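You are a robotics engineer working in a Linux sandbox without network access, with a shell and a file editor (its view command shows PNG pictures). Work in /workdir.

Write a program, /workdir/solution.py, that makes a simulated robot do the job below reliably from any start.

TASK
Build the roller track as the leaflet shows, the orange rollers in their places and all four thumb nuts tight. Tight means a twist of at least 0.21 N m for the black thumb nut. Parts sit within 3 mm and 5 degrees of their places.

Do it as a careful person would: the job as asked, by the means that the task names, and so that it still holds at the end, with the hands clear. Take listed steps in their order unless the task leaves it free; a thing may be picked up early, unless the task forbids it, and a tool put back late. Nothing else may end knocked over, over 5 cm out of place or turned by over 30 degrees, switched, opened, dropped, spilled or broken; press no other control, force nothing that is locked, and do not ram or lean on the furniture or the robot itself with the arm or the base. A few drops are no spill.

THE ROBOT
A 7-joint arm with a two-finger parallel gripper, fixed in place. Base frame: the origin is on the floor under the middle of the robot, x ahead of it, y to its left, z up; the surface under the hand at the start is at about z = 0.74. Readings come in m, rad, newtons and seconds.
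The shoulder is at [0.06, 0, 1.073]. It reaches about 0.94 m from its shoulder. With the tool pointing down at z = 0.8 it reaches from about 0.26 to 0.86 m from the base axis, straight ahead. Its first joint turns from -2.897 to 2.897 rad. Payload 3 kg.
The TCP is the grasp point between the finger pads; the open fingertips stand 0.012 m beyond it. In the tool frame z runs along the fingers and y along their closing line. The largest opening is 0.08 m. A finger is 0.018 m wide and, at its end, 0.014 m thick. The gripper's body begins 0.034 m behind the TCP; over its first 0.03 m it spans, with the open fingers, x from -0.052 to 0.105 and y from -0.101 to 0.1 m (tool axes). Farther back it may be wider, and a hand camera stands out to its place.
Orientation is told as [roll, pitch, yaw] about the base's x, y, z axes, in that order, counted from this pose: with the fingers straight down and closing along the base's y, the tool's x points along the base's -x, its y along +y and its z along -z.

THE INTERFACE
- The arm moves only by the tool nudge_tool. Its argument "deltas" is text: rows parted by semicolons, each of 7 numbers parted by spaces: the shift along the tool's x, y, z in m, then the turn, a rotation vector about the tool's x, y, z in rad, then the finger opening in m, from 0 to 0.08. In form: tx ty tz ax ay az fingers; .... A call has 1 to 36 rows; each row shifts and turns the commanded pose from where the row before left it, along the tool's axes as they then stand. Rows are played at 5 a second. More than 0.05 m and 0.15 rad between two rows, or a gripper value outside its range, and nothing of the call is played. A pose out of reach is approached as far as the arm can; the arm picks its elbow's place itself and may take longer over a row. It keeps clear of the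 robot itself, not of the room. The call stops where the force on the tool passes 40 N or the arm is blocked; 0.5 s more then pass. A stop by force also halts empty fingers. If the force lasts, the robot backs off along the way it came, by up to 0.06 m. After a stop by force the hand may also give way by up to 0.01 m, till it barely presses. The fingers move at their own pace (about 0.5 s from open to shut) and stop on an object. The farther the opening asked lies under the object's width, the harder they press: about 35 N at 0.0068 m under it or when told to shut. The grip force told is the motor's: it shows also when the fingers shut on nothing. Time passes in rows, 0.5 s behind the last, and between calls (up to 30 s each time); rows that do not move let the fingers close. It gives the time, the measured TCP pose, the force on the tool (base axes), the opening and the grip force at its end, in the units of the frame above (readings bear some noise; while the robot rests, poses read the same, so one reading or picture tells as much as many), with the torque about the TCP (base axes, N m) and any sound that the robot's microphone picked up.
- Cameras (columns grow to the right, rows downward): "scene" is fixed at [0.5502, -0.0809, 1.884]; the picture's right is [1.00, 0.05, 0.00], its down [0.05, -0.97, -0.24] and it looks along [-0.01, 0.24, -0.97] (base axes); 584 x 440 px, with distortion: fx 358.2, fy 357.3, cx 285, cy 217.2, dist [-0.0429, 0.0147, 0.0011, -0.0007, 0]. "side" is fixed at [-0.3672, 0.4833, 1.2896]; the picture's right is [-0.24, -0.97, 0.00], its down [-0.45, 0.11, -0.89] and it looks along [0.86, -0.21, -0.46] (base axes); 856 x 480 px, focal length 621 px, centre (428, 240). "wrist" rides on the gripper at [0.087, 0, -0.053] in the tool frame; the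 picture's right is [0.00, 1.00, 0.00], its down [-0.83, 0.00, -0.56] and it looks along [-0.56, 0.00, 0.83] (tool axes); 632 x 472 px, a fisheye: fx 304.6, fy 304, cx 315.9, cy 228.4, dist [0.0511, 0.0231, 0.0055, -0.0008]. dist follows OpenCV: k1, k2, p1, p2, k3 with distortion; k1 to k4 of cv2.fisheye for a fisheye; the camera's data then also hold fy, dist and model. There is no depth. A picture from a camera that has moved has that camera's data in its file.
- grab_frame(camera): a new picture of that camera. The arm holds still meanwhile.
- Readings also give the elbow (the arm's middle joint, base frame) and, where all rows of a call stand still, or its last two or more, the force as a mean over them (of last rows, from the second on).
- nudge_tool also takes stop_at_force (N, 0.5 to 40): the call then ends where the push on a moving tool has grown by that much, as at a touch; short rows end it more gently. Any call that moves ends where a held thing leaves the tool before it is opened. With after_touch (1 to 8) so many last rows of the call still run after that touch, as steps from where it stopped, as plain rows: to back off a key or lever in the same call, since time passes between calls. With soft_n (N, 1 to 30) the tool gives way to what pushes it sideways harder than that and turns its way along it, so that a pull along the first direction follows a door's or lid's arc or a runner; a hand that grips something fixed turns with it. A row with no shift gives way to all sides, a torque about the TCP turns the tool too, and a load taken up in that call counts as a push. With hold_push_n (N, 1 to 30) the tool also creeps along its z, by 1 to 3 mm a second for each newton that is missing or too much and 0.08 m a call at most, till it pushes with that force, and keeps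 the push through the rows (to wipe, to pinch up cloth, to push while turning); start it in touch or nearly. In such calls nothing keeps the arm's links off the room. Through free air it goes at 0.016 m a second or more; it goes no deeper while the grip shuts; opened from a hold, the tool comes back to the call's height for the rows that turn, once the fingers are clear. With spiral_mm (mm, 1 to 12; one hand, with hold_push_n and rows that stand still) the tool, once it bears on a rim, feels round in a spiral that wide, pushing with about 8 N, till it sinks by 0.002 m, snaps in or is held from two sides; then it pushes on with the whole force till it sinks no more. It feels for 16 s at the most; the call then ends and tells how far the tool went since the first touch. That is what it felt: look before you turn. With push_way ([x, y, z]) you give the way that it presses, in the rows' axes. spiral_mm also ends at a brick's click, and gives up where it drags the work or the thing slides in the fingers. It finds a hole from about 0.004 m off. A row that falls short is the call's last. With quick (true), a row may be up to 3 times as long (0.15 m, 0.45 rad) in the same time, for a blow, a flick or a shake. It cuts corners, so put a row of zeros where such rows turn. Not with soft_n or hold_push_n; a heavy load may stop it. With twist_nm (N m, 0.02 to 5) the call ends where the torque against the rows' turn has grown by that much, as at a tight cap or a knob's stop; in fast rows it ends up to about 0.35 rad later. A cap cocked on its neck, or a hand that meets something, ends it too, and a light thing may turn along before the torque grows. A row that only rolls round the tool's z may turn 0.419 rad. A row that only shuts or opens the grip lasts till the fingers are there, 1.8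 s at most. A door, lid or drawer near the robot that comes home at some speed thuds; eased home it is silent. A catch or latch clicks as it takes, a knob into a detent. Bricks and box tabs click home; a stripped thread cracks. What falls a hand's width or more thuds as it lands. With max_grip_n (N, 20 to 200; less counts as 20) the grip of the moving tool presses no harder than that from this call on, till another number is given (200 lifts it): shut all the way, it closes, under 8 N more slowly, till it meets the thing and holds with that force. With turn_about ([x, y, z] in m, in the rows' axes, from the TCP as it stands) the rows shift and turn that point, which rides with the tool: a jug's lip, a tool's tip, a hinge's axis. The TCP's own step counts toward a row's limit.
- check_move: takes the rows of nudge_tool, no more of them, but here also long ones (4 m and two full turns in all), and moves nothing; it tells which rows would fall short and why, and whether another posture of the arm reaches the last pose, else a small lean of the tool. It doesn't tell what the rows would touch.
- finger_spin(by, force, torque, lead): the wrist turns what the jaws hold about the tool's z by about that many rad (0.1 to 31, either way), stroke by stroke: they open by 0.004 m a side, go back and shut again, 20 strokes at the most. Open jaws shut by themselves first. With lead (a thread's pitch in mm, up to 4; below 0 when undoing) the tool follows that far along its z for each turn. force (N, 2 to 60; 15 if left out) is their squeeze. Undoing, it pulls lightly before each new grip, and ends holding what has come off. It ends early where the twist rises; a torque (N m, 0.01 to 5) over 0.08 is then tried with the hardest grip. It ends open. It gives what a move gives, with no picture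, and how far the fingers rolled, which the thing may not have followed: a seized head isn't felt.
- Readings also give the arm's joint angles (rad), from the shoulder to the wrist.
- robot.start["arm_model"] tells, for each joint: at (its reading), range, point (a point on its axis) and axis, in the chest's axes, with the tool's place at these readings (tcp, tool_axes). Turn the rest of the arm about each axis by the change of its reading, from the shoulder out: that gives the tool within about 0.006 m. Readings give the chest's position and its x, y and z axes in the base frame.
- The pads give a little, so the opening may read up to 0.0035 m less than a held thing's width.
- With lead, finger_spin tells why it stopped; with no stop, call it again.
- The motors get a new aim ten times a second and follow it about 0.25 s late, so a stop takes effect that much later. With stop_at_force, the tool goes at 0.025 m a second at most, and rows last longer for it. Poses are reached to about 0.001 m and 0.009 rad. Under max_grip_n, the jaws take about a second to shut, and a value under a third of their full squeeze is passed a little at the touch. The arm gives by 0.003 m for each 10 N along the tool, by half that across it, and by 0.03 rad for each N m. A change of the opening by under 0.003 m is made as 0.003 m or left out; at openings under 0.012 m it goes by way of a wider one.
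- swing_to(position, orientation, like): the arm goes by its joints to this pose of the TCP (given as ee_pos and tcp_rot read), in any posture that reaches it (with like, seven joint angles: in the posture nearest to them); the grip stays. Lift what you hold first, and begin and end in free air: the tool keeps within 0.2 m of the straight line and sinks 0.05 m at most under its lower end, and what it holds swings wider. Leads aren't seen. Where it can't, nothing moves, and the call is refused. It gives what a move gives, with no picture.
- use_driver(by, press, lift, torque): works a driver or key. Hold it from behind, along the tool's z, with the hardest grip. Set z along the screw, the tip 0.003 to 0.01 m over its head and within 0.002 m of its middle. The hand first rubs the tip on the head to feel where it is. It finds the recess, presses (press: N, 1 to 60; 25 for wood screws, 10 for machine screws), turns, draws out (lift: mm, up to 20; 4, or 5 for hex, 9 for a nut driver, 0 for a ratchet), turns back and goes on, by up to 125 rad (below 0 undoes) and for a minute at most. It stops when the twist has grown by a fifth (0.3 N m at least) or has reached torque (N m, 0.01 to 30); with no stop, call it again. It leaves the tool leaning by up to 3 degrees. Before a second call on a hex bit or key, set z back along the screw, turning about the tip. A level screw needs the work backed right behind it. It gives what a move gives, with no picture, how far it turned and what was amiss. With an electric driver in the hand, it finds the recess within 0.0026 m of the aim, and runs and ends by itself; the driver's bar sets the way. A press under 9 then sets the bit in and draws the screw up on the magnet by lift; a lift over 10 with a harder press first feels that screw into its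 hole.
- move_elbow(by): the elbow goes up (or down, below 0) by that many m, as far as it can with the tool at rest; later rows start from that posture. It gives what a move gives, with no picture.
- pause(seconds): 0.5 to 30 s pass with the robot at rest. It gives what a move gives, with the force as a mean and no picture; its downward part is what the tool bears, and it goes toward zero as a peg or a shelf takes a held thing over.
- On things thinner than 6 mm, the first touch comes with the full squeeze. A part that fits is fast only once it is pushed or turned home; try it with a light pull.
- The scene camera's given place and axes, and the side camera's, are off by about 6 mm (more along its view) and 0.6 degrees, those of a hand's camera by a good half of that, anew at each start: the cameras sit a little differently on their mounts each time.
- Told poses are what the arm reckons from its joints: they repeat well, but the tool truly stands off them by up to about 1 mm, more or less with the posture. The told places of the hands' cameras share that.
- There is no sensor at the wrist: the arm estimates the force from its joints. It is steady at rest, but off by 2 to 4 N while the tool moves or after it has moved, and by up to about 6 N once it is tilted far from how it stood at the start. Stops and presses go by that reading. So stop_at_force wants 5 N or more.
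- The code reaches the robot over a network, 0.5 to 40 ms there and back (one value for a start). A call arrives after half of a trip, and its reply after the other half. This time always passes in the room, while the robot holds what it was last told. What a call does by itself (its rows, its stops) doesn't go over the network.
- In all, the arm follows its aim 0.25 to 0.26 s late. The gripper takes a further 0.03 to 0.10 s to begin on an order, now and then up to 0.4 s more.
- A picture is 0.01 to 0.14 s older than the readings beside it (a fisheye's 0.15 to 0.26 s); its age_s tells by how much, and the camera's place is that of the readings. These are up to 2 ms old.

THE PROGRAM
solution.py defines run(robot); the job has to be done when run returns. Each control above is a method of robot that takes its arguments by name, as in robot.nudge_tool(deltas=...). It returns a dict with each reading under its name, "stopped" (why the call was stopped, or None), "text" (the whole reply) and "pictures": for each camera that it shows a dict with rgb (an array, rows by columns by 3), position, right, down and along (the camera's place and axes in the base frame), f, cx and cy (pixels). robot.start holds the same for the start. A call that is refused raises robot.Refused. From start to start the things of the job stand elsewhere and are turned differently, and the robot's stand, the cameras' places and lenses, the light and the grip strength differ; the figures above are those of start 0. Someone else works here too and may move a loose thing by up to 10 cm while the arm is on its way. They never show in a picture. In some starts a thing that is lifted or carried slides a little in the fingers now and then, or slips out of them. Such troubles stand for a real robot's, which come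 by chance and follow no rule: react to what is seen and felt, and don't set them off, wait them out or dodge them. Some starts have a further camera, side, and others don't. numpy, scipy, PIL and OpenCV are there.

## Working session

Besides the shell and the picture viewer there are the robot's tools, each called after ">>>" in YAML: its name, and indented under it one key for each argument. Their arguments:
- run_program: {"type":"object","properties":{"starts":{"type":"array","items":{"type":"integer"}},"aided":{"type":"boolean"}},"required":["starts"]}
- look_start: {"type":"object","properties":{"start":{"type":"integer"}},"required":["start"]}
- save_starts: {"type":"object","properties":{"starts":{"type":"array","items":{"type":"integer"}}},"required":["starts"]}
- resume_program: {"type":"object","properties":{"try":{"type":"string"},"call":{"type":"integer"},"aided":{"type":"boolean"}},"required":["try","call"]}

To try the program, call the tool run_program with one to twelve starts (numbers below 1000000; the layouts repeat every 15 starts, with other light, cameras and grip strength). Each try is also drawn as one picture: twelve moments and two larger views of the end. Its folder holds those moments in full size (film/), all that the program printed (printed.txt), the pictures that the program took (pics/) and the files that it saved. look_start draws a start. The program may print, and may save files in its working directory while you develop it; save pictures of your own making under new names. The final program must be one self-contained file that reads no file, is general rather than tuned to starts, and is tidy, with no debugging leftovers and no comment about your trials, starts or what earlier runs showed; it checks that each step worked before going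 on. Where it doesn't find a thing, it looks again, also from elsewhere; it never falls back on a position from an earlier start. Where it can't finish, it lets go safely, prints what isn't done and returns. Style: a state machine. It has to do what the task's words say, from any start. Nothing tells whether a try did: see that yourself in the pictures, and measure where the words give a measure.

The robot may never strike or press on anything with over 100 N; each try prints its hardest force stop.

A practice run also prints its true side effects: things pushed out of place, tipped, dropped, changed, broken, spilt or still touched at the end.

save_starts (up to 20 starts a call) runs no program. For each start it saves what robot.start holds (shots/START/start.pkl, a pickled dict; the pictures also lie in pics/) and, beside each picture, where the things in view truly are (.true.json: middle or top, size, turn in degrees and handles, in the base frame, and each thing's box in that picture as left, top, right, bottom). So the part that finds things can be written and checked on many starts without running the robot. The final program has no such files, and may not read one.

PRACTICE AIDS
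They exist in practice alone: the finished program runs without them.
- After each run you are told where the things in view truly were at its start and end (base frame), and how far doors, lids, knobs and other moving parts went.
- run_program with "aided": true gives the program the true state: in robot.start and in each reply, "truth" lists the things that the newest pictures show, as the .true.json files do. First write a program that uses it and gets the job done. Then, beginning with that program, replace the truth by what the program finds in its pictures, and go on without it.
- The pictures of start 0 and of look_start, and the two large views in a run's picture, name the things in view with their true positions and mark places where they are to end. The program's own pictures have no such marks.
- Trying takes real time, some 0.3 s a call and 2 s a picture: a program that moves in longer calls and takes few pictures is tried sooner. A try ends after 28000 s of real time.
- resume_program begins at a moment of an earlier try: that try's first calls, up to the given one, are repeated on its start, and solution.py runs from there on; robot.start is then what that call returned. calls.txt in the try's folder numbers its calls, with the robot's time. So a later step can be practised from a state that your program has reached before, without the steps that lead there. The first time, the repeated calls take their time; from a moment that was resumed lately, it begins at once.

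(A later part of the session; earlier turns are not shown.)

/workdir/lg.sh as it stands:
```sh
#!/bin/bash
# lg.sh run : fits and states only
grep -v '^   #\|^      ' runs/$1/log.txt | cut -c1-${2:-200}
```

>>> run_program:
  starts: [33,34,35,36,37,38,42,43,44,45,46,47]

```text
start 33: the program ran to its end; ended at 760 s after 414 calls; force stops 0; side effects: none; picture: runs/022_start33/film.png
truly, at the start (base frame, m): track frame middle [0.564, 0.418, 0.789], turned 117.0 degrees; grey track roller middle [0.183, 0.517, 0.766], turned 43.0 degrees; grey track roller middle [0.247, 0.577, 0.766], turned 43.0 degrees; grey track roller middle [0.279, 0.607, 0.766], turned 43.0 degrees; grey track roller middle [0.343, 0.668, 0.766], turned 43.0 degrees; orange brake roller middle [0.215, 0.547, 0.766], turned 43.0 degrees; grey track roller middle [0.375, 0.698, 0.766], turned 43.0 degrees; orange brake roller middle [0.311, 0.637, 0.766], turned 43.0 degrees; axle keeper middle [0.678, 0.174, 0.757], turned 59.0 degrees; yellow guide rail middle [0.763, 0.123, 0.76], turned 59.0 degrees; axle keeper middle [0.721, 0.148, 0.757], turned 59.0 degrees; yellow guide rail middle [0.806, 0.097, 0.76], turned 59.0 degrees; red end stop middle [0.852, 0.069, 0.784], turned 59.0 degrees; white spacer middle [0.301, 0.395, 0.759], turned -45.0 degrees; white spacer middle [0.416, 0.209, 0.751], turned 145.0 degrees; white spacer middle [0.383, 0.325, 0.759], turned 112.0 degrees
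truly, at the end (base frame, m): track frame middle [0.564, 0.418, 0.789], turned 117.0 degrees; grey track roller middle [0.606, 0.331, 0.779], turned 117.0 degrees; grey track roller middle [0.549, 0.449, 0.779], turned -63.0 degrees; grey track roller middle [0.529, 0.489, 0.779], turned -63.0 degrees; grey track roller middle [0.509, 0.529, 0.779], turned -63.0 degrees; orange brake roller middle [0.589, 0.371, 0.779], turned 117.0 degrees; grey track roller middle [0.569, 0.41, 0.779], turned -63.0 degrees; orange brake roller middle [0.627, 0.291, 0.779], turned 117.0 degrees; axle keeper middle [0.678, 0.174, 0.757], turned 59.0 degrees; yellow guide rail middle [0.763, 0.123, 0.76], turned 59.0 degrees; axle keeper middle [0.721, 0.148, 0.757], turned 59.0 degrees; yellow guide rail middle [0.806, 0.097, 0.76], turned 59.0 degrees; red end stop middle [0.635, 0.265, 0.777], turned 27.0 degrees; white spacer middle [0.301, 0.395, 0.759], turned -45.0 degrees; white spacer middle [0.416, 0.209, 0.751], turned 145.0 degrees; white spacer middle [0.383, 0.325, 0.759], turned 112.0 degrees
filled 7 tight 0 t 759.9 pics 147 cpu 359; insert>CARRY grey roller @57; fit_seated-fail@69; check>SURVEY end stop @69; unseated end stop @69; fit_seated-fail@79; fit_seated-fail@86; check>SURVEY end stop @86; unseated end stop @86; fit_seated-fail@96; fit_seated-fail@103; check>SURVEY end stop @103; unseated end stop @103; fit_seated-fail@113; fit_seated-fail@120; check>SURVEY end stop @120; unseated end stop @120; fit_seated-fail@130; fit_seated-fail@137; check>SURVEY end stop @137; unseated end stop @137; fit_seated-fail@147; until

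start 34: the program ran to its end; ended at 1563 s after 877 calls; force stops 0; side effects: none; picture: runs/022_start34/film.png
truly, at the start (base frame, m): track frame middle [0.5, 0.333, 0.789], turned -45.0 degrees; grey track roller middle [0.127, 0.505, 0.766], turned 44.0 degrees; grey track roller middle [0.191, 0.566, 0.766], turned 44.0 degrees; grey track roller middle [0.222, 0.596, 0.766], turned 44.0 degrees; grey track roller middle [0.286, 0.657, 0.766], turned 44.0 degrees; orange brake roller middle [0.159, 0.535, 0.766], turned 44.0 degrees; grey track roller middle [0.317, 0.688, 0.766], turned 44.0 degrees; orange brake roller middle [0.254, 0.627, 0.766], turned 44.0 degrees; axle keeper middle [0.647, 0.186, 0.757], turned 42.0 degrees; yellow guide rail middle [0.715, 0.112, 0.76], turned 42.0 degrees; axle keeper middle [0.681, 0.149, 0.757], turned 42.0 degrees; yellow guide rail middle [0.738, 0.063, 0.76], turned -135.0 degrees; red end stop middle [0.784, 0.036, 0.784], turned 42.0 degrees; white spacer middle [0.365, 0.505, 0.751], turned -42.0 degrees; white spacer middle [0.135, 0.345, 0.751], turned 68.0 degrees; white spacer middle [0.509, 0.001, 0.751], turned 90.0 degrees
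truly, at the end (base frame, m): track frame middle [0.499, 0.329, 0.789], turned -45.0 degrees; grey track roller middle [0.493, 0.336, 0.779], turned -45.0 degrees; grey track roller middle [0.462, 0.368, 0.779], turned 135.0 degrees; grey track roller middle [0.555, 0.275, 0.779], turned -45.0 degrees; grey track roller middle [0.431, 0.398, 0.779], turned -45.0 degrees; orange brake roller middle [0.586, 0.243, 0.779], turned -45.0 degrees; grey track roller middle [0.4, 0.43, 0.779], turned -45.0 degrees; orange brake roller middle [0.524, 0.305, 0.779], turned -45.0 degrees; axle keeper middle [0.42, 0.264, 0.788], turned -45.0 degrees; yellow guide rail middle [0.42, 0.264, 0.819], turned 135.0 degrees; axle keeper middle [0.565, 0.41, 0.788], turned 135.0 degrees; yellow guide rail middle [0.565, 0.409, 0.819], turned -45.0 degrees; red end stop middle [0.604, 0.224, 0.794], turned 45.0 degrees; white spacer middle [0.497, 0.185, 0.802], turned -132.0 degrees; white spacer middle [0.487, 0.487, 0.802], turned 37.0 degrees; white spacer middle [0.643, 0.331, 0.802], turned 105.0 degrees
filled 20 tight 4 t 1562.6 pics 172 cpu 129; swing@143; nut -3; spiral@149; nut -3; nut -3; fit_held-fail@165; spiral@167; nut -5

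start 35: the program ran to its end; ended at 1425 s after 798 calls; force stops 0; side effects: none; picture: runs/022_start35/film.png
truly, at the start (base frame, m): track frame middle [0.649, -0.156, 0.789], turned -94.0 degrees; grey track roller middle [0.484, 0.198, 0.766], turned -7.0 degrees; grey track roller middle [0.572, 0.187, 0.766], turned -7.0 degrees; grey track roller middle [0.615, 0.182, 0.766], turned -7.0 degrees; grey track roller middle [0.703, 0.171, 0.766], turned -7.0 degrees; orange brake roller middle [0.528, 0.192, 0.766], turned -7.0 degrees; grey track roller middle [0.746, 0.166, 0.766], turned -7.0 degrees; orange brake roller middle [0.659, 0.176, 0.766], turned -7.0 degrees; axle keeper middle [0.618, -0.421, 0.757], turned -14.0 degrees; yellow guide rail middle [0.594, -0.518, 0.76], turned -14.0 degrees; axle keeper middle [0.606, -0.469, 0.757], turned -14.0 degrees; yellow guide rail middle [0.581, -0.566, 0.76], turned -14.0 degrees; red end stop middle [0.569, -0.618, 0.784], turned -14.0 degrees; white spacer middle [0.391, -0.002, 0.751], turned -54.0 degrees; white spacer middle [0.497, -0.125, 0.751], turned 33.0 degrees; white spacer middle [0.423, 0.071, 0.751], turned 82.0 degrees
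truly, at the end (base frame, m): track frame middle [0.648, -0.158, 0.789], turned -94.0 degrees; grey track roller middle [0.651, -0.105, 0.779], turned 86.0 degrees; grey track roller middle [0.648, -0.148, 0.779], turned -94.0 degrees; grey track roller middle [0.657, -0.017, 0.779], turned 86.0 degrees; grey track roller middle [0.643, -0.237, 0.779], turned -94.0 degrees; orange brake roller middle [0.646, -0.192, 0.779], turned 86.0 degrees; grey track roller middle [0.654, -0.061, 0.779], turned -94.0 degrees; orange brake roller middle [0.64, -0.28, 0.779], turned 86.0 degrees; axle keeper middle [0.546, -0.143, 0.788], turned 86.0 degrees; yellow guide rail middle [0.546, -0.143, 0.819], turned 86.0 degrees; axle keeper middle [0.751, -0.156, 0.788], turned 86.0 degrees; yellow guide rail middle [0.751, -0.156, 0.819], turned 87.0 degrees; red end stop middle [0.638, -0.306, 0.794], turned -4.0 degrees; white spacer middle [0.745, -0.265, 0.802], turned -71.0 degrees; white spacer middle [0.552, -0.033, 0.802], turned 45.0 degrees; white spacer middle [0.539, -0.251, 0.802], turned 20.0 degrees
filled 20 tight 4 t 1424.8 pics 166 cpu 138; fit_lying-fail@130; nut -2; nut -3; fit_held-fail@150; nut -2; swing@157; nut -4

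start 36: the program ran to its end; ended at 1397 s after 786 calls; force stops 0; side effects: none; picture: runs/022_start36/film.png
truly, at the start (base frame, m): track frame middle [0.474, 0.459, 0.789], turned -45.0 degrees; grey track roller middle [0.06, 0.576, 0.766], turned 41.0 degrees; grey track roller middle [0.127, 0.633, 0.766], turned 41.0 degrees; grey track roller middle [0.16, 0.662, 0.766], turned 41.0 degrees; grey track roller middle [0.227, 0.72, 0.766], turned 41.0 degrees; orange brake roller middle [0.094, 0.604, 0.766], turned 41.0 degrees; grey track roller middle [0.26, 0.749, 0.766], turned 41.0 degrees; orange brake roller middle [0.193, 0.691, 0.766], turned 41.0 degrees; axle keeper middle [0.613, 0.217, 0.757], turned 69.0 degrees; yellow guide rail middle [0.707, 0.182, 0.76], turned 69.0 degrees; axle keeper middle [0.66, 0.2, 0.757], turned 69.0 degrees; yellow guide rail middle [0.754, 0.164, 0.76], turned 69.0 degrees; red end stop middle [0.803, 0.146, 0.784], turned 69.0 degrees; white spacer middle [0.007, 0.539, 0.751], turned -1.0 degrees; white spacer middle [0.198, 0.484, 0.751], turned 93.0 degrees; white spacer middle [0.469, 0.26, 0.751], turned -133.0 degrees
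truly, at the end (base frame, m): track frame middle [0.474, 0.458, 0.789], turned -45.0 degrees; grey track roller middle [0.405, 0.527, 0.779], turned -45.0 degrees; grey track roller middle [0.53, 0.403, 0.779], turned -45.0 degrees; grey track roller middle [0.374, 0.558, 0.779], turned -45.0 degrees; grey track roller middle [0.437, 0.496, 0.779], turned 135.0 degrees; orange brake roller middle [0.498, 0.434, 0.779], turned -45.0 degrees; grey track roller middle [0.467, 0.465, 0.779], turned -45.0 degrees; orange brake roller middle [0.561, 0.371, 0.779], turned -45.0 degrees; axle keeper middle [0.541, 0.537, 0.788], turned 135.0 degrees; yellow guide rail middle [0.541, 0.538, 0.819], turned 135.0 degrees; axle keeper middle [0.395, 0.392, 0.788], turned 135.0 degrees; yellow guide rail middle [0.395, 0.392, 0.819], turned 135.0 degrees; red end stop middle [0.579, 0.353, 0.794], turned 45.0 degrees; white spacer middle [0.619, 0.459, 0.802], turned -46.0 degrees; white spacer middle [0.317, 0.469, 0.802], turned 124.0 degrees; white spacer middle [0.472, 0.315, 0.802], turned -178.0 degrees
filled 20 tight 4 t 1397.1 pics 158 cpu 125; spiral@126; nut -3; nut -2; nut -3; nut -4

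start 37: the program ran to its end; ended at 1397 s after 793 calls; force stops 0; side effects: none; picture: runs/022_start37/film.png
truly, at the start (base frame, m): track frame middle [0.581, 0.352, 0.789], turned -39.0 degrees; grey track roller middle [0.232, 0.53, 0.766], turned 49.0 degrees; grey track roller middle [0.29, 0.597, 0.766], turned 49.0 degrees; grey track roller middle [0.319, 0.63, 0.766], turned 49.0 degrees; grey track roller middle [0.376, 0.697, 0.766], turned 49.0 degrees; orange brake roller middle [0.261, 0.564, 0.766], turned 49.0 degrees; grey track roller middle [0.405, 0.73, 0.766], turned 49.0 degrees; orange brake roller middle [0.347, 0.664, 0.766], turned 49.0 degrees; axle keeper middle [0.698, 0.134, 0.757], turned 31.0 degrees; yellow guide rail middle [0.75, 0.049, 0.76], turned 31.0 degrees; axle keeper middle [0.724, 0.091, 0.757], turned 31.0 degrees; yellow guide rail middle [0.776, 0.006, 0.76], turned 31.0 degrees; red end stop middle [0.803, -0.04, 0.784], turned 31.0 degrees; white spacer middle [0.458, 0.236, 0.751], turned -66.0 degrees; white spacer middle [0.566, 0.0, 0.751], turned 91.0 degrees; white spacer middle [0.318, 0.23, 0.751], turned 27.0 degrees
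truly, at the end (base frame, m): track frame middle [0.58, 0.352, 0.789], turned -38.0 degrees; grey track roller middle [0.642, 0.303, 0.779], turned -38.0 degrees; grey track roller middle [0.504, 0.413, 0.779], turned 142.0 degrees; grey track roller middle [0.539, 0.386, 0.779], turned -38.0 degrees; grey track roller middle [0.572, 0.358, 0.779], turned 141.0 degrees; orange brake roller middle [0.676, 0.276, 0.779], turned -38.0 degrees; grey track roller middle [0.47, 0.44, 0.779], turned -38.0 degrees; orange brake roller middle [0.608, 0.331, 0.779], turned -38.0 degrees; axle keeper middle [0.508, 0.277, 0.788], turned -38.0 degrees; yellow guide rail middle [0.636, 0.439, 0.819], turned 142.0 degrees; axle keeper middle [0.637, 0.439, 0.788], turned 141.0 degrees; yellow guide rail middle [0.509, 0.277, 0.819], turned 142.0 degrees; red end stop middle [0.696, 0.26, 0.794], turned 52.0 degrees; white spacer middle [0.422, 0.345, 0.802], turned -44.0 degrees; white spacer middle [0.55, 0.506, 0.802], turned 127.0 degrees; white spacer middle [0.595, 0.209, 0.802], turned 19.0 degrees
filled 20 tight 4 t 1397.5 pics 168 cpu 155; insert>CARRY grey roller @57; spiral@136; nut -3; spiral@145; nut -3; nut -4; spiral@163; nut -4

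start 38: the program ran to its end; ended at 1416 s after 810 calls; force stops 0; side effects: none; picture: runs/022_start38/film.png
truly, at the start (base frame, m): track frame middle [0.47, 0.395, 0.789], turned -46.0 degrees; grey track roller middle [0.07, 0.501, 0.766], turned 42.0 degrees; grey track roller middle [0.135, 0.561, 0.766], turned 42.0 degrees; grey track roller middle [0.168, 0.59, 0.766], turned 42.0 degrees; grey track roller middle [0.233, 0.65, 0.766], turned 42.0 degrees; orange brake roller middle [0.103, 0.531, 0.766], turned 42.0 degrees; grey track roller middle [0.265, 0.679, 0.766], turned 42.0 degrees; orange brake roller middle [0.2, 0.62, 0.766], turned 42.0 degrees; axle keeper middle [0.57, 0.168, 0.757], turned 40.0 degrees; yellow guide rail middle [0.635, 0.092, 0.76], turned 40.0 degrees; axle keeper middle [0.602, 0.13, 0.757], turned 40.0 degrees; yellow guide rail middle [0.667, 0.054, 0.76], turned 40.0 degrees; red end stop middle [0.702, 0.013, 0.784], turned 40.0 degrees; white spacer middle [0.232, 0.406, 0.751], turned 104.0 degrees; white spacer middle [0.284, 0.271, 0.759], turned 67.0 degrees; white spacer middle [0.305, 0.229, 0.759], turned 27.0 degrees
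truly, at the end (base frame, m): track frame middle [0.471, 0.393, 0.789], turned -46.0 degrees; grey track roller middle [0.404, 0.463, 0.779], turned -46.0 degrees; grey track roller middle [0.373, 0.495, 0.779], turned -46.0 degrees; grey track roller middle [0.526, 0.338, 0.779], turned 134.0 degrees; grey track roller middle [0.435, 0.432, 0.779], turned -46.0 degrees; orange brake roller middle [0.495, 0.369, 0.779], turned -46.0 degrees; grey track roller middle [0.465, 0.4, 0.779], turned 134.0 degrees; orange brake roller middle [0.557, 0.305, 0.779], turned -46.0 degrees; axle keeper middle [0.539, 0.472, 0.788], turned 134.0 degrees; yellow guide rail middle [0.391, 0.329, 0.819], turned 134.0 degrees; axle keeper middle [0.391, 0.327, 0.788], turned 134.0 degrees; yellow guide rail middle [0.539, 0.472, 0.819], turned 134.0 degrees; red end stop middle [0.575, 0.287, 0.794], turned 44.0 degrees; white spacer middle [0.315, 0.407, 0.802], turned 133.0 degrees; white spacer middle [0.467, 0.249, 0.802], turned 36.0 degrees; white spacer middle [0.462, 0.55, 0.802], turned -36.0 degrees
filled 20 tight 4 t 1415.8 pics 174 cpu 169; insert>CARRY grey roller @15; insert>CARRY grey roller @60; insert>CARRY rail @133; nut -2; spiral@151; swing@154; nut -2; nut -2; nut -2

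start 42: the program ran to its end; ended at 1453 s after 808 calls; force stops 0; side effects: none; picture: runs/022_start42/film.png
truly, at the start (base frame, m): track frame middle [0.529, 0.399, 0.789], turned 145.0 degrees; grey track roller middle [0.22, 0.563, 0.766], turned 57.0 degrees; grey track roller middle [0.269, 0.636, 0.766], turned 57.0 degrees; grey track roller middle [0.293, 0.673, 0.766], turned 57.0 degrees; grey track roller middle [0.342, 0.746, 0.766], turned 57.0 degrees; orange brake roller middle [0.245, 0.6, 0.766], turned 57.0 degrees; grey track roller middle [0.366, 0.783, 0.766], turned 57.0 degrees; orange brake roller middle [0.317, 0.71, 0.766], turned 57.0 degrees; axle keeper middle [0.641, 0.132, 0.757], turned 66.0 degrees; yellow guide rail middle [0.732, 0.092, 0.76], turned 66.0 degrees; axle keeper middle [0.686, 0.112, 0.757], turned 66.0 degrees; yellow guide rail middle [0.778, 0.072, 0.76], turned 66.0 degrees; red end stop middle [0.826, 0.05, 0.784], turned 66.0 degrees; white spacer middle [0.302, 0.252, 0.751], turned 2.0 degrees; white spacer middle [0.181, 0.466, 0.751], turned 20.0 degrees; white spacer middle [0.465, 0.091, 0.751], turned 12.0 degrees
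truly, at the end (base frame, m): track frame middle [0.529, 0.398, 0.789], turned 145.0 degrees; grey track roller middle [0.645, 0.318, 0.779], turned -35.0 degrees; grey track roller middle [0.609, 0.343, 0.779], turned -35.0 degrees; grey track roller middle [0.573, 0.368, 0.779], turned -35.0 degrees; grey track roller middle [0.465, 0.444, 0.779], turned -35.0 degrees; orange brake roller middle [0.428, 0.469, 0.779], turned -35.0 degrees; grey track roller middle [0.537, 0.393, 0.779], turned -35.0 degrees; orange brake roller middle [0.5, 0.419, 0.779], turned -35.0 degrees; axle keeper middle [0.478, 0.308, 0.788], turned 145.0 degrees; yellow guide rail middle [0.478, 0.308, 0.819], turned 145.0 degrees; axle keeper middle [0.596, 0.478, 0.788], turned 145.0 degrees; yellow guide rail middle [0.596, 0.478, 0.819], turned 145.0 degrees; red end stop middle [0.407, 0.483, 0.794], turned 55.0 degrees; white spacer middle [0.686, 0.414, 0.802], turned 57.0 degrees; white spacer middle [0.388, 0.371, 0.802], turned -15.0 degrees; white spacer middle [0.568, 0.245, 0.802], turned 38.0 degrees
filled 20 tight 4 t 1453.2 pics 174 cpu 199; insert>CARRY grey roller @57; grasp>CHOOSE spacer @98; fit_lying-fail@99; fit_lying-fail@100; inspect>SURVEY spacer @100; spiral@142; swing@145; nut -2; nut -2; fit_held-fail@158; nut -2; nut -3

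start 43: the program ran to its end; ended at 1425 s after 813 calls; force stops 0; side effects: none; picture: runs/022_start43/film.png
truly, at the start (base frame, m): track frame middle [0.572, 0.368, 0.789], turned -40.0 degrees; grey track roller middle [0.185, 0.452, 0.766], turned 51.0 degrees; grey track roller middle [0.241, 0.52, 0.766], turned 51.0 degrees; grey track roller middle [0.269, 0.554, 0.766], turned 51.0 degrees; grey track roller middle [0.325, 0.622, 0.766], turned 51.0 degrees; orange brake roller middle [0.213, 0.486, 0.766], turned 51.0 degrees; grey track roller middle [0.353, 0.656, 0.766], turned 51.0 degrees; orange brake roller middle [0.297, 0.588, 0.766], turned 51.0 degrees; axle keeper middle [0.807, 0.204, 0.757], turned 30.0 degrees; yellow guide rail middle [0.856, 0.117, 0.76], turned 30.0 degrees; axle keeper middle [0.832, 0.161, 0.757], turned 30.0 degrees; yellow guide rail middle [0.881, 0.074, 0.76], turned 30.0 degrees; red end stop middle [0.908, 0.028, 0.784], turned 30.0 degrees; white spacer middle [0.111, 0.433, 0.751], turned -120.0 degrees; white spacer middle [0.516, 0.037, 0.751], turned -41.0 degrees; white spacer middle [0.274, 0.269, 0.751], turned 159.0 degrees
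truly, at the end (base frame, m): track frame middle [0.573, 0.368, 0.789], turned -40.0 degrees; grey track roller middle [0.533, 0.403, 0.779], turned -40.0 degrees; grey track roller middle [0.466, 0.46, 0.779], turned -40.0 degrees; grey track roller middle [0.634, 0.319, 0.779], turned -40.0 degrees; grey track roller middle [0.567, 0.375, 0.779], turned -40.0 degrees; orange brake roller middle [0.668, 0.29, 0.779], turned -40.0 degrees; grey track roller middle [0.499, 0.431, 0.779], turned -40.0 degrees; orange brake roller middle [0.601, 0.347, 0.779], turned -40.0 degrees; axle keeper middle [0.634, 0.453, 0.788], turned 140.0 degrees; yellow guide rail middle [0.501, 0.295, 0.819], turned 140.0 degrees; axle keeper middle [0.501, 0.296, 0.788], turned 140.0 degrees; yellow guide rail middle [0.633, 0.454, 0.819], turned 140.0 degrees; red end stop middle [0.687, 0.273, 0.794], turned 50.0 degrees; white spacer middle [0.549, 0.524, 0.802], turned -160.0 degrees; white spacer middle [0.585, 0.224, 0.802], turned -21.0 degrees; white spacer middle [0.416, 0.366, 0.802], turned 148.0 degrees
filled 20 tight 4 t 1425.0 pics 167 cpu 133; insert>CARRY orange roller @29; insert>CARRY grey roller @53; insert>CARRY grey roller @63; spiral@107; fit_held-fail@108; nut -2; swing@140; nut -1; spiral@153; nut -2; spiral@162; nut -2

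start 44: the program ran to its end; ended at 1454 s after 820 calls; force stops 0; side effects: none; picture: runs/022_start44/film.png
truly, at the start (base frame, m): track frame middle [0.573, 0.361, 0.789], turned -50.0 degrees; grey track roller middle [0.154, 0.465, 0.766], turned 35.0 degrees; grey track roller middle [0.226, 0.516, 0.766], turned 35.0 degrees; grey track roller middle [0.262, 0.542, 0.766], turned 35.0 degrees; grey track roller middle [0.334, 0.593, 0.766], turned 35.0 degrees; orange brake roller middle [0.19, 0.491, 0.766], turned 35.0 degrees; grey track roller middle [0.37, 0.618, 0.766], turned 35.0 degrees; orange brake roller middle [0.298, 0.567, 0.766], turned 35.0 degrees; axle keeper middle [0.686, 0.128, 0.757], turned 45.0 degrees; yellow guide rail middle [0.756, 0.057, 0.76], turned 45.0 degrees; axle keeper middle [0.721, 0.092, 0.757], turned 45.0 degrees; yellow guide rail middle [0.792, 0.022, 0.76], turned 45.0 degrees; red end stop middle [0.829, -0.016, 0.784], turned 45.0 degrees; white spacer middle [0.5, 0.199, 0.751], turned -163.0 degrees; white spacer middle [0.291, 0.306, 0.759], turned -9.0 degrees; white spacer middle [0.538, 0.158, 0.751], turned 93.0 degrees
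truly, at the end (base frame, m): track frame middle [0.573, 0.36, 0.789], turned -50.0 degrees; grey track roller middle [0.568, 0.367, 0.779], turned 130.0 degrees; grey track roller middle [0.624, 0.299, 0.779], turned -50.0 degrees; grey track roller middle [0.54, 0.401, 0.779], turned -50.0 degrees; grey track roller middle [0.511, 0.435, 0.779], turned -50.0 degrees; orange brake roller middle [0.596, 0.334, 0.779], turned -50.0 degrees; grey track roller middle [0.484, 0.468, 0.779], turned -50.0 degrees; orange brake roller middle [0.652, 0.265, 0.779], turned -51.0 degrees; axle keeper middle [0.647, 0.432, 0.788], turned 130.0 degrees; yellow guide rail middle [0.647, 0.432, 0.819], turned 130.0 degrees; axle keeper middle [0.489, 0.302, 0.788], turned 130.0 degrees; yellow guide rail middle [0.489, 0.301, 0.819], turned 130.0 degrees; red end stop middle [0.668, 0.245, 0.794], turned 40.0 degrees; white spacer middle [0.418, 0.386, 0.802], turned -139.0 degrees; white spacer middle [0.717, 0.347, 0.802], turned -44.0 degrees; white spacer middle [0.558, 0.217, 0.802], turned 72.0 degrees
filled 20 tight 4 t 1454.0 pics 165 cpu 127; nut -3; nut -3; fit_held-fail@149; nut -3; swing@156; nut -3

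start 45: the program ran to its end; ended at 1421 s after 799 calls; force stops 0; side effects: none; picture: runs/022_start45/film.png
truly, at the start (base frame, m): track frame middle [0.593, 0.303, 0.789], turned -42.0 degrees; grey track roller middle [0.248, 0.436, 0.766], turned 46.0 degrees; grey track roller middle [0.31, 0.499, 0.766], turned 46.0 degrees; grey track roller middle [0.341, 0.53, 0.766], turned 46.0 degrees; grey track roller middle [0.402, 0.593, 0.766], turned 46.0 degrees; orange brake roller middle [0.279, 0.468, 0.766], turned 46.0 degrees; grey track roller middle [0.433, 0.625, 0.766], turned 46.0 degrees; orange brake roller middle [0.372, 0.562, 0.766], turned 46.0 degrees; axle keeper middle [0.757, 0.104, 0.757], turned 28.0 degrees; yellow guide rail middle [0.804, 0.016, 0.76], turned 28.0 degrees; axle keeper middle [0.781, 0.06, 0.757], turned 28.0 degrees; yellow guide rail middle [0.828, -0.028, 0.76], turned 28.0 degrees; red end stop middle [0.852, -0.075, 0.784], turned 28.0 degrees; white spacer middle [0.483, 0.067, 0.751], turned -81.0 degrees; white spacer middle [0.479, 0.196, 0.749], turned -43.0 degrees; white spacer middle [0.55, 0.136, 0.751], turned 137.0 degrees
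truly, at the end (base frame, m): track frame middle [0.594, 0.302, 0.789], turned -42.0 degrees; grey track roller middle [0.653, 0.25, 0.779], turned -41.0 degrees; grey track roller middle [0.488, 0.396, 0.779], turned -42.0 degrees; grey track roller middle [0.521, 0.366, 0.779], turned -42.0 degrees; grey track roller middle [0.555, 0.337, 0.779], turned -42.0 degrees; orange brake roller middle [0.62, 0.279, 0.779], turned -42.0 degrees; grey track roller middle [0.587, 0.309, 0.779], turned -42.0 degrees; orange brake roller middle [0.685, 0.22, 0.779], turned 138.0 degrees; axle keeper middle [0.519, 0.232, 0.788], turned 139.0 degrees; yellow guide rail middle [0.655, 0.386, 0.819], turned 139.0 degrees; axle keeper middle [0.655, 0.386, 0.788], turned 139.0 degrees; yellow guide rail middle [0.519, 0.232, 0.819], turned 138.0 degrees; red end stop middle [0.705, 0.204, 0.794], turned 48.0 degrees; white spacer middle [0.573, 0.458, 0.802], turned -46.0 degrees; white spacer middle [0.436, 0.304, 0.802], turned -26.0 degrees; white spacer middle [0.601, 0.158, 0.802], turned 126.0 degrees
filled 20 tight 4 t 1420.8 pics 167 cpu 137; insert>CARRY orange roller @43; insert>CARRY grey roller @60; insert>CARRY keeper @84; spiral@93; spiral@100; fit_held-fail@101; spiral@114; spiral@135; nut -2; spiral@144; nut -3; nut -2; swing@158; spiral@162; nut -2

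start 46: the program ran to its end; ended at 1600 s after 909 calls; force stops 0; side effects: none; picture: runs/022_start46/film.png
truly, at the start (base frame, m): track frame middle [0.63, 0.411, 0.789], turned -45.0 degrees; grey track roller middle [0.282, 0.547, 0.766], turned 54.0 degrees; grey track roller middle [0.333, 0.619, 0.766], turned 54.0 degrees; grey track roller middle [0.359, 0.655, 0.766], turned 54.0 degrees; grey track roller middle [0.41, 0.726, 0.766], turned 54.0 degrees; orange brake roller middle [0.308, 0.583, 0.766], turned 54.0 degrees; grey track roller middle [0.436, 0.762, 0.766], turned 54.0 degrees; orange brake roller middle [0.385, 0.69, 0.766], turned 54.0 degrees; axle keeper middle [0.747, 0.158, 0.757], turned 63.0 degrees; yellow guide rail middle [0.836, 0.113, 0.76], turned 63.0 degrees; axle keeper middle [0.792, 0.135, 0.757], turned 63.0 degrees; yellow guide rail middle [0.881, 0.09, 0.76], turned 63.0 degrees; red end stop middle [0.928, 0.066, 0.784], turned 63.0 degrees; white spacer middle [0.476, 0.351, 0.751], turned 5.0 degrees; white spacer middle [0.565, 0.274, 0.751], turned -141.0 degrees; white spacer middle [0.488, 0.215, 0.749], turned 121.0 degrees
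truly, at the end (base frame, m): track frame middle [0.631, 0.41, 0.789], turned -45.0 degrees; grey track roller middle [0.594, 0.449, 0.779], turned 135.0 degrees; grey track roller middle [0.563, 0.479, 0.779], turned 135.0 degrees; grey track roller middle [0.686, 0.355, 0.779], turned 135.0 degrees; grey track roller middle [0.532, 0.511, 0.779], turned -45.0 degrees; orange brake roller middle [0.718, 0.323, 0.779], turned 135.0 degrees; grey track roller middle [0.625, 0.417, 0.779], turned -45.0 degrees; orange brake roller middle [0.656, 0.386, 0.779], turned 135.0 degrees; axle keeper middle [0.552, 0.344, 0.788], turned 135.0 degrees; yellow guide rail middle [0.551, 0.345, 0.819], turned 134.0 degrees; axle keeper middle [0.698, 0.489, 0.788], turned -45.0 degrees; yellow guide rail middle [0.699, 0.489, 0.819], turned -45.0 degrees; red end stop middle [0.735, 0.304, 0.794], turned 45.0 degrees; white spacer middle [0.628, 0.266, 0.802], turned 4.0 degrees; white spacer middle [0.474, 0.422, 0.802], turned -127.0 degrees; white spacer middle [0.62, 0.567, 0.802], turned -147.0 degrees
filled 20 tight 4 t 1600.0 pics 197 cpu 217; fit_frame-fail@13; fit_frame-fail@14; align>PUT_BACK orange roller @14; put_back>SURVEY orange roller @14; fit_frame-fail@24; survey>FIND_FRAME orange roller @24; inspect>CHOOSE end stop @85; insert>CARRY end stop @90; unseated end stop @95; insert>CARRY rail @149; nut -1; nut -2; nut -2; spiral@192; nut -2

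start 47: the program ran to its end; ended at 1523 s after 871 calls; force stops 0; side effects: none; picture: runs/022_start47/film.png
truly, at the start (base frame, m): track frame middle [0.437, -0.432, 0.789], turned -144.0 degrees; grey track roller middle [0.5, -0.056, 0.766], turned -34.0 degrees; grey track roller middle [0.573, -0.105, 0.766], turned -34.0 degrees; grey track roller middle [0.61, -0.129, 0.766], turned -34.0 degrees; grey track roller middle [0.683, -0.178, 0.766], turned -34.0 degrees; orange brake roller middle [0.537, -0.08, 0.766], turned -34.0 degrees; grey track roller middle [0.719, -0.203, 0.766], turned -34.0 degrees; orange brake roller middle [0.646, -0.154, 0.766], turned -34.0 degrees; axle keeper middle [0.211, -0.525, 0.757], turned -45.0 degrees; yellow guide rail middle [0.14, -0.595, 0.76], turned -45.0 degrees; axle keeper middle [0.175, -0.56, 0.757], turned -45.0 degrees; yellow guide rail middle [-0.016, -0.687, 0.746], turned 122.0 degrees; red end stop middle [0.067, -0.668, 0.784], turned -45.0 degrees; white spacer middle [0.232, -0.244, 0.751], turned 27.0 degrees; white spacer middle [0.36, -0.261, 0.749], turned -128.0 degrees; white spacer middle [0.214, -0.409, 0.751], turned -177.0 degrees
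truly, at the end (base frame, m): track frame middle [0.435, -0.432, 0.789], turned -144.0 degrees; grey track roller middle [0.514, -0.376, 0.779], turned 36.0 degrees; grey track roller middle [0.55, -0.349, 0.779], turned -144.0 degrees; grey track roller middle [0.478, -0.4, 0.779], turned 36.0 degrees; grey track roller middle [0.371, -0.478, 0.779], turned -144.0 degrees; orange brake roller middle [0.335, -0.503, 0.779], turned -144.0 degrees; grey track roller middle [0.443, -0.426, 0.779], turned -144.0 degrees; orange brake roller middle [0.406, -0.452, 0.779], turned -144.0 degrees; axle keeper middle [0.502, -0.51, 0.788], turned 36.0 degrees; yellow guide rail middle [0.502, -0.511, 0.819], turned 36.0 degrees; axle keeper middle [0.381, -0.344, 0.788], turned 36.0 degrees; yellow guide rail middle [0.381, -0.343, 0.819], turned -144.0 degrees; red end stop middle [0.314, -0.519, 0.794], turned -54.0 degrees; white spacer middle [0.413, -0.574, 0.802], turned 33.0 degrees; white spacer middle [0.472, -0.279, 0.802], turned -70.0 degrees; white spacer middle [0.591, -0.445, 0.802], turned 143.0 degrees
filled 20 tight 4 t 1523.1 pics 180 cpu 180; carry>SURVEY keeper @75; swing@99; insert>CARRY rail @139; nut -2; nut -2; nut -2; spiral@175; nut -3
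```

```bash
cd /workdir && ./lg.sh 022_start33 220 | awk '/end stop/{f=1} f' | head -60; echo; ./lg.sh 022_start33 220 | head -32
```

```text
   plan end stop from [0.8521 0.0697 0.7835] to [0.149  0.     0.0095] offset 30 tilt -0 short 0
== INSPECT end stop
   fit_lying @63 OK q 0.96 0.96 n 60:0.9 46:1.0 [0.3 0.5 0.0 mm; 0.0 -0.0 0.2 deg]
== GRASP end stop
   fit_held @64 OK q 0.70 0.82 n 46:1.0 36:0.7 [-0.3 0.4 -1.2 mm; 0.0 -0.0 -0.1 deg] [-0.3 0.4 -1.2 mm; 0.0 -0.0 -0.1 deg]
== CARRY end stop
== ALIGN end stop
   fit_held @65 OK q 0.95 0.94 n 46:1.0 36:0.9 [0.1 0.0 0.0 mm; 0.0 -0.0 -0.0 deg] [0.1 0.0 0.2 mm; 0.0 -0.0 -0.0 deg]
   fit_frame @65 OK q 0.80 n 151:1.0 42:0.1 24:0.9 74:0.9 174:0.9 [0.4 -0.5 0.0 mm; 0.0 0.0 0.2 deg]
   fit_held @66 OK q 0.81 0.78 n 46:1.0 36:0.6 [-0.0 -0.0 -0.0 mm; 0.0 -0.0 0.0 deg] [0.0 -0.0 -0.1 mm; 0.0 -0.4 0.0 deg]
   fit_frame @66 OK q 0.71 n 76:1.0 20:0.2 6:0.0 64:0.9 115:0.9 [-0.7 0.2 0.0 mm; 0.0 0.0 0.0 deg]
== INSERT end stop
   fit_held @67 OK q 0.75 0.77 n 46:1.0 36:0.5 [0.0 0.0 -0.0 mm; 0.0 -0.0 -0.0 deg] [0.0 0.0 -0.2 mm; 0.0 -0.2 -0.0 deg]
== RELEASE end stop
== CHECK end stop
   fit_seated @69 FAIL q 0.92 n 85:0.9 31:1.0 [1.3 -0.2 -16.7 mm; 0.2 -0.1 -0.1 deg]
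!! check>SURVEY end stop @69
!! unseated end stop @69
== SURVEY 
   fit_frame @79 OK q 0.74 n 987:0.9 410:0.2 217:0.9 76:0.2 901:0.8 1711:0.9 [1.0 -0.2 0.0 mm; 0.0 0.0 -0.0 deg]
   fit_seated @79 FAIL q 0.89 n 222:0.8 119:0.9 [0.7 -0.6 -16.3 mm; 0.1 0.0 -0.1 deg]
   mount [-2.3 -1.7 5.0 mm; 0.0 0.1 -0.1 deg] frame [0.5724 0.4017 0.785 ] -63.226464370153856 cpu 48
== CHOOSE 
   plan end stop from [0.6401 0.2695 0.7775] to [0.149  0.     0.0095] offset 30 tilt -0 short 0
== INSPECT end stop
   fit_lying @80 OK q 0.86 0.94 n 60:0.9 24:1.0 [1.0 0.4 0.0 mm; -0.0 -0.0 -0.0 deg]
== GRASP end stop
   fit_held @81 OK q 0.80 0.92 n 44:1.0 36:0.9 [-0.7 0.5 -1.4 mm; 0.0 -0.5 -0.1 deg] [-0.7 0.5 -1.4 mm; 0.0 -0.5 -0.1 deg]
== CARRY end stop
== ALIGN end stop
   fit_held @82 OK q 0.87 0.98 n 52:1.0 36:1.0 [-0.4 -0.0 0.0 mm; 0.0 0.4 -0.0 deg] [-0.4 -0.0 0.0 mm; 0.0 0.4 -0.0 deg]
   fit_frame @82 OK q 0.82 n 147:1.0 42:0.1 27:0.9 77:0.9 178:0.9 [-0.1 0.0 0.0 mm; 0.0 0.0 0.0 deg]
   fit_held @83 OK q 0.94 0.97 n 44:1.0 36:0.9 [0.2 -0.0 -0.0 mm; 0.0 -0.0 -0.0 deg] [0.2 -0.0 -0.2 mm; 0.0 -0.3 0.0 deg]
   fit_frame @83 OK q 0.78 n 100:1.0 21:0.1 6:0.5 64:0.9 120:0.9 [-0.4 0.0 0.0 mm; 0.0 0.0 0.0 deg]
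== INSERT end stop
   fit_held @84 OK q 0.97 0.96 n 51:1.0 36:0.9 [0.1 0.0 -0.0 mm; 0.0 -0.0 -0.0 deg] [0.0 0.0 -0.3 mm; 0.0 -0.4 -0.0 deg]
== RELEASE end stop
== CHECK end stop
   fit_seated @86 FAIL q 0.90 n 85:0.9 31:0.9 [-0.0 -0.6 -16.4 mm; 0.2 -0.1 -0.1 deg]
!! check>SURVEY end stop @86
!! unseated end stop @86
== SURVEY 
   fit_frame @96 OK q 0.73 n 1220:0.8 487:0.3 276:1.0 81:0.0 1073:0.8 2145:0.9 [0.6 -0.0 0.0 mm; 0.0 0.0 -0.0 deg]
   fit_seated @96 FAIL q 0.93 n 226:0.9 121:1.0 [-0.4 -1.0 -16.3 mm; 0.3 0.1 -0.1 deg]
   mount [-2.3 -1.7 5.0 mm; 0.0 0.1 -0.1 deg] frame [0.5724 0.4016 0.785 ] -63.24714839787149 cpu 51
== CHOOSE 
   plan end stop from [0.6394 0.2681 0.7775] to [0.149  0.     0.0095] offset 30 tilt -0 short 0
== INSPECT end stop
   fit_lying @97 OK q 0.89 0.88 n 60:0.9 24:0.8 [2.0 0.3 0.0 mm; 0.0 -0.0 -0.0 deg]
== GRASP end stop
   fit_held @98 OK q 0.49 0.99 n 48:1.0 36:1.0 [-2.1 0.5 -2.1 mm; 0.0 0.4 -0.0 deg] [-2.1 0.5 -2.1 mm; 0.0 0.4 -0.0 deg]
== CARRY end stop
== ALIGN end stop
   fit_held @99 OK q 0.96 0.98 n 52:1.0 36:1.0 [-0.3 0.1 0.0 mm; 0.0 0.0 -0.1 deg] [-0.3 -0.0 0.5 mm; 0.0 0.2 -0.1 deg]
   fit_frame @99 OK q 0.80 n 108:1.0 41:0.1 26:0.9 77:0.9 177:0.9 [-0.7 0.0 0.0 mm; 0.0 0.0 0.0 deg]
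   fit_held @100 OK q 0.96 0.89 n 48:1.0 16:0.9 [0.1 -0.1 0.0 mm; 0.0 -0.0 0.0 deg] [0.5 -0.1 0.8 mm; 0.0 -0.7 -0.0 deg]
   fit_frame @100 OK q 0.75 n 97:1.0 20:0.1 6:0.5 64:0.9 122:0.8 [0.3 0.0 0.0 mm; 0.0 0.0 0.0 deg]
== INSERT end stop
   fit_held @101 OK q 1.00 0.92 n 48:1.0 16:1.0 [0.0 -0.0 0.0 mm; 0.0 -0.0 -0.0 deg] [0.4 -0.1 0.6 mm; 0.0 -0.7 -0.0 deg]
== RELEASE end stop

== FIND_FRAME 
== SURVEY 
   mount [-2.3 -1.7 5.0 mm; 0.0 0.1 -0.1 deg] frame [0.5723 0.4019 0.785 ] -63.19659049512867 cpu 62
== CHOOSE 
   plan orange roller from [0.2152 0.5468 0.766 ] to [ 0.035  0.    -0.006] offset -0 tilt -0 short 0
== INSPECT orange roller
   fit_lying @11 OK q 0.99 0.99 n 80:1.0 22:1.0 [-0.2 0.2 -0.0 mm; -0.0 0.0 0.0 deg]
== GRASP orange roller
   fit_held @12 OK q 0.70 0.74 n 66:1.0 11:0.2 [-0.0 0.4 0.2 mm; -0.0 0.0 0.0 deg] [0.5 0.4 0.7 mm; -0.0 -0.1 0.0 deg]
== CARRY orange roller
== ALIGN orange roller
   fit_held @13 OK q 0.71 0.73 n 66:1.0 11:0.2 [0.4 0.1 0.1 mm; 0.0 0.0 -0.0 deg] [0.4 0.0 0.2 mm; 0.0 0.2 0.0 deg]
   fit_frame @13 OK q 0.58 n 65:0.7 57:0.2 24:1.0 12:0.0 54:0.9 [-0.3 -0.3 0.0 mm; 0.0 0.0 -0.0 deg]
   fit_held @14 OK q 0.74 0.74 n 66:1.0 11:0.2 [0.1 -0.0 0.1 mm; -0.0 0.0 0.0 deg] [0.2 -0.1 0.4 mm; 0.0 0.0 0.0 deg]
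   fit_frame @14 OK q 0.54 n 54:0.9 34:0.2 10:0.5 6:0.0 14:0.7 [0.5 0.4 0.0 mm; 0.0 0.0 0.1 deg]
== INSERT orange roller
   fit_held @15 OK q 0.80 1.00 n 67:1.0 11:1.0 [0.6 -0.0 0.5 mm; 0.0 -1.5 -0.1 deg] [0.6 -0.0 0.5 mm; 0.0 -1.5 -0.1 deg]
== RELEASE orange roller
== CHECK orange roller
   fit_seated @17 OK q 1.00 n 160:1.0 39:1.0 [0.6 0.2 0.3 mm; -0.0 0.2 -0.0 deg]
== CHOOSE 
   plan grey roller from [0.1834 0.5167 0.766 ] to [ 0.079  0.    -0.006] offset -0 tilt -0 short 0
== INSPECT grey roller
   fit_lying @18 OK q 0.99 0.99 n 80:1.0 22:1.0 [-0.0 1.0 -0.0 mm; -0.0 0.0 0.0 deg]
== GRASP grey roller
   fit_held @19 OK q 0.66 0.69 n 64:0.9 11:0.2 [0.4 0.4 0.1 mm; 0.0 0.0 -0.1 deg] [0.4 0.4 0.5 mm; -0.0 0.1 -0.2 deg]
== CARRY grey roller
== ALIGN grey roller
   fit_held @20 OK q 0.96 0.94 n 64:0.9 11:1.0 [0.4 0.1 0.1 mm; 0.0 0.0 -0.1 deg] [0.3 0.0 0.1 mm; -0.0 0.3 -0.0 deg]
   fit_frame @20 OK q 0.58 n 70:0.9 49:0.2 25:0.8 10:0.0 32:0.7 [0.9 -1.9 0.0 mm; 0.0 0.0 -0.1 deg]
   fit_held @21 OK q 0.94 0.93 n 65:0.9 11:1.0 [-0.0 -0.0 0.0 mm; 0.0 0.0 -0.0 deg] [-0.0 -0.0 0.2 mm; -0.0 0.1 -0.0 deg]
   fit_frame @21 OK q 0.59 n 42:0.8 20:0.4 12:0.2 21:0.6 22:0.8 [-1.1 0.5 0.0 mm; 0.0 0.0 -0.2 deg]
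```

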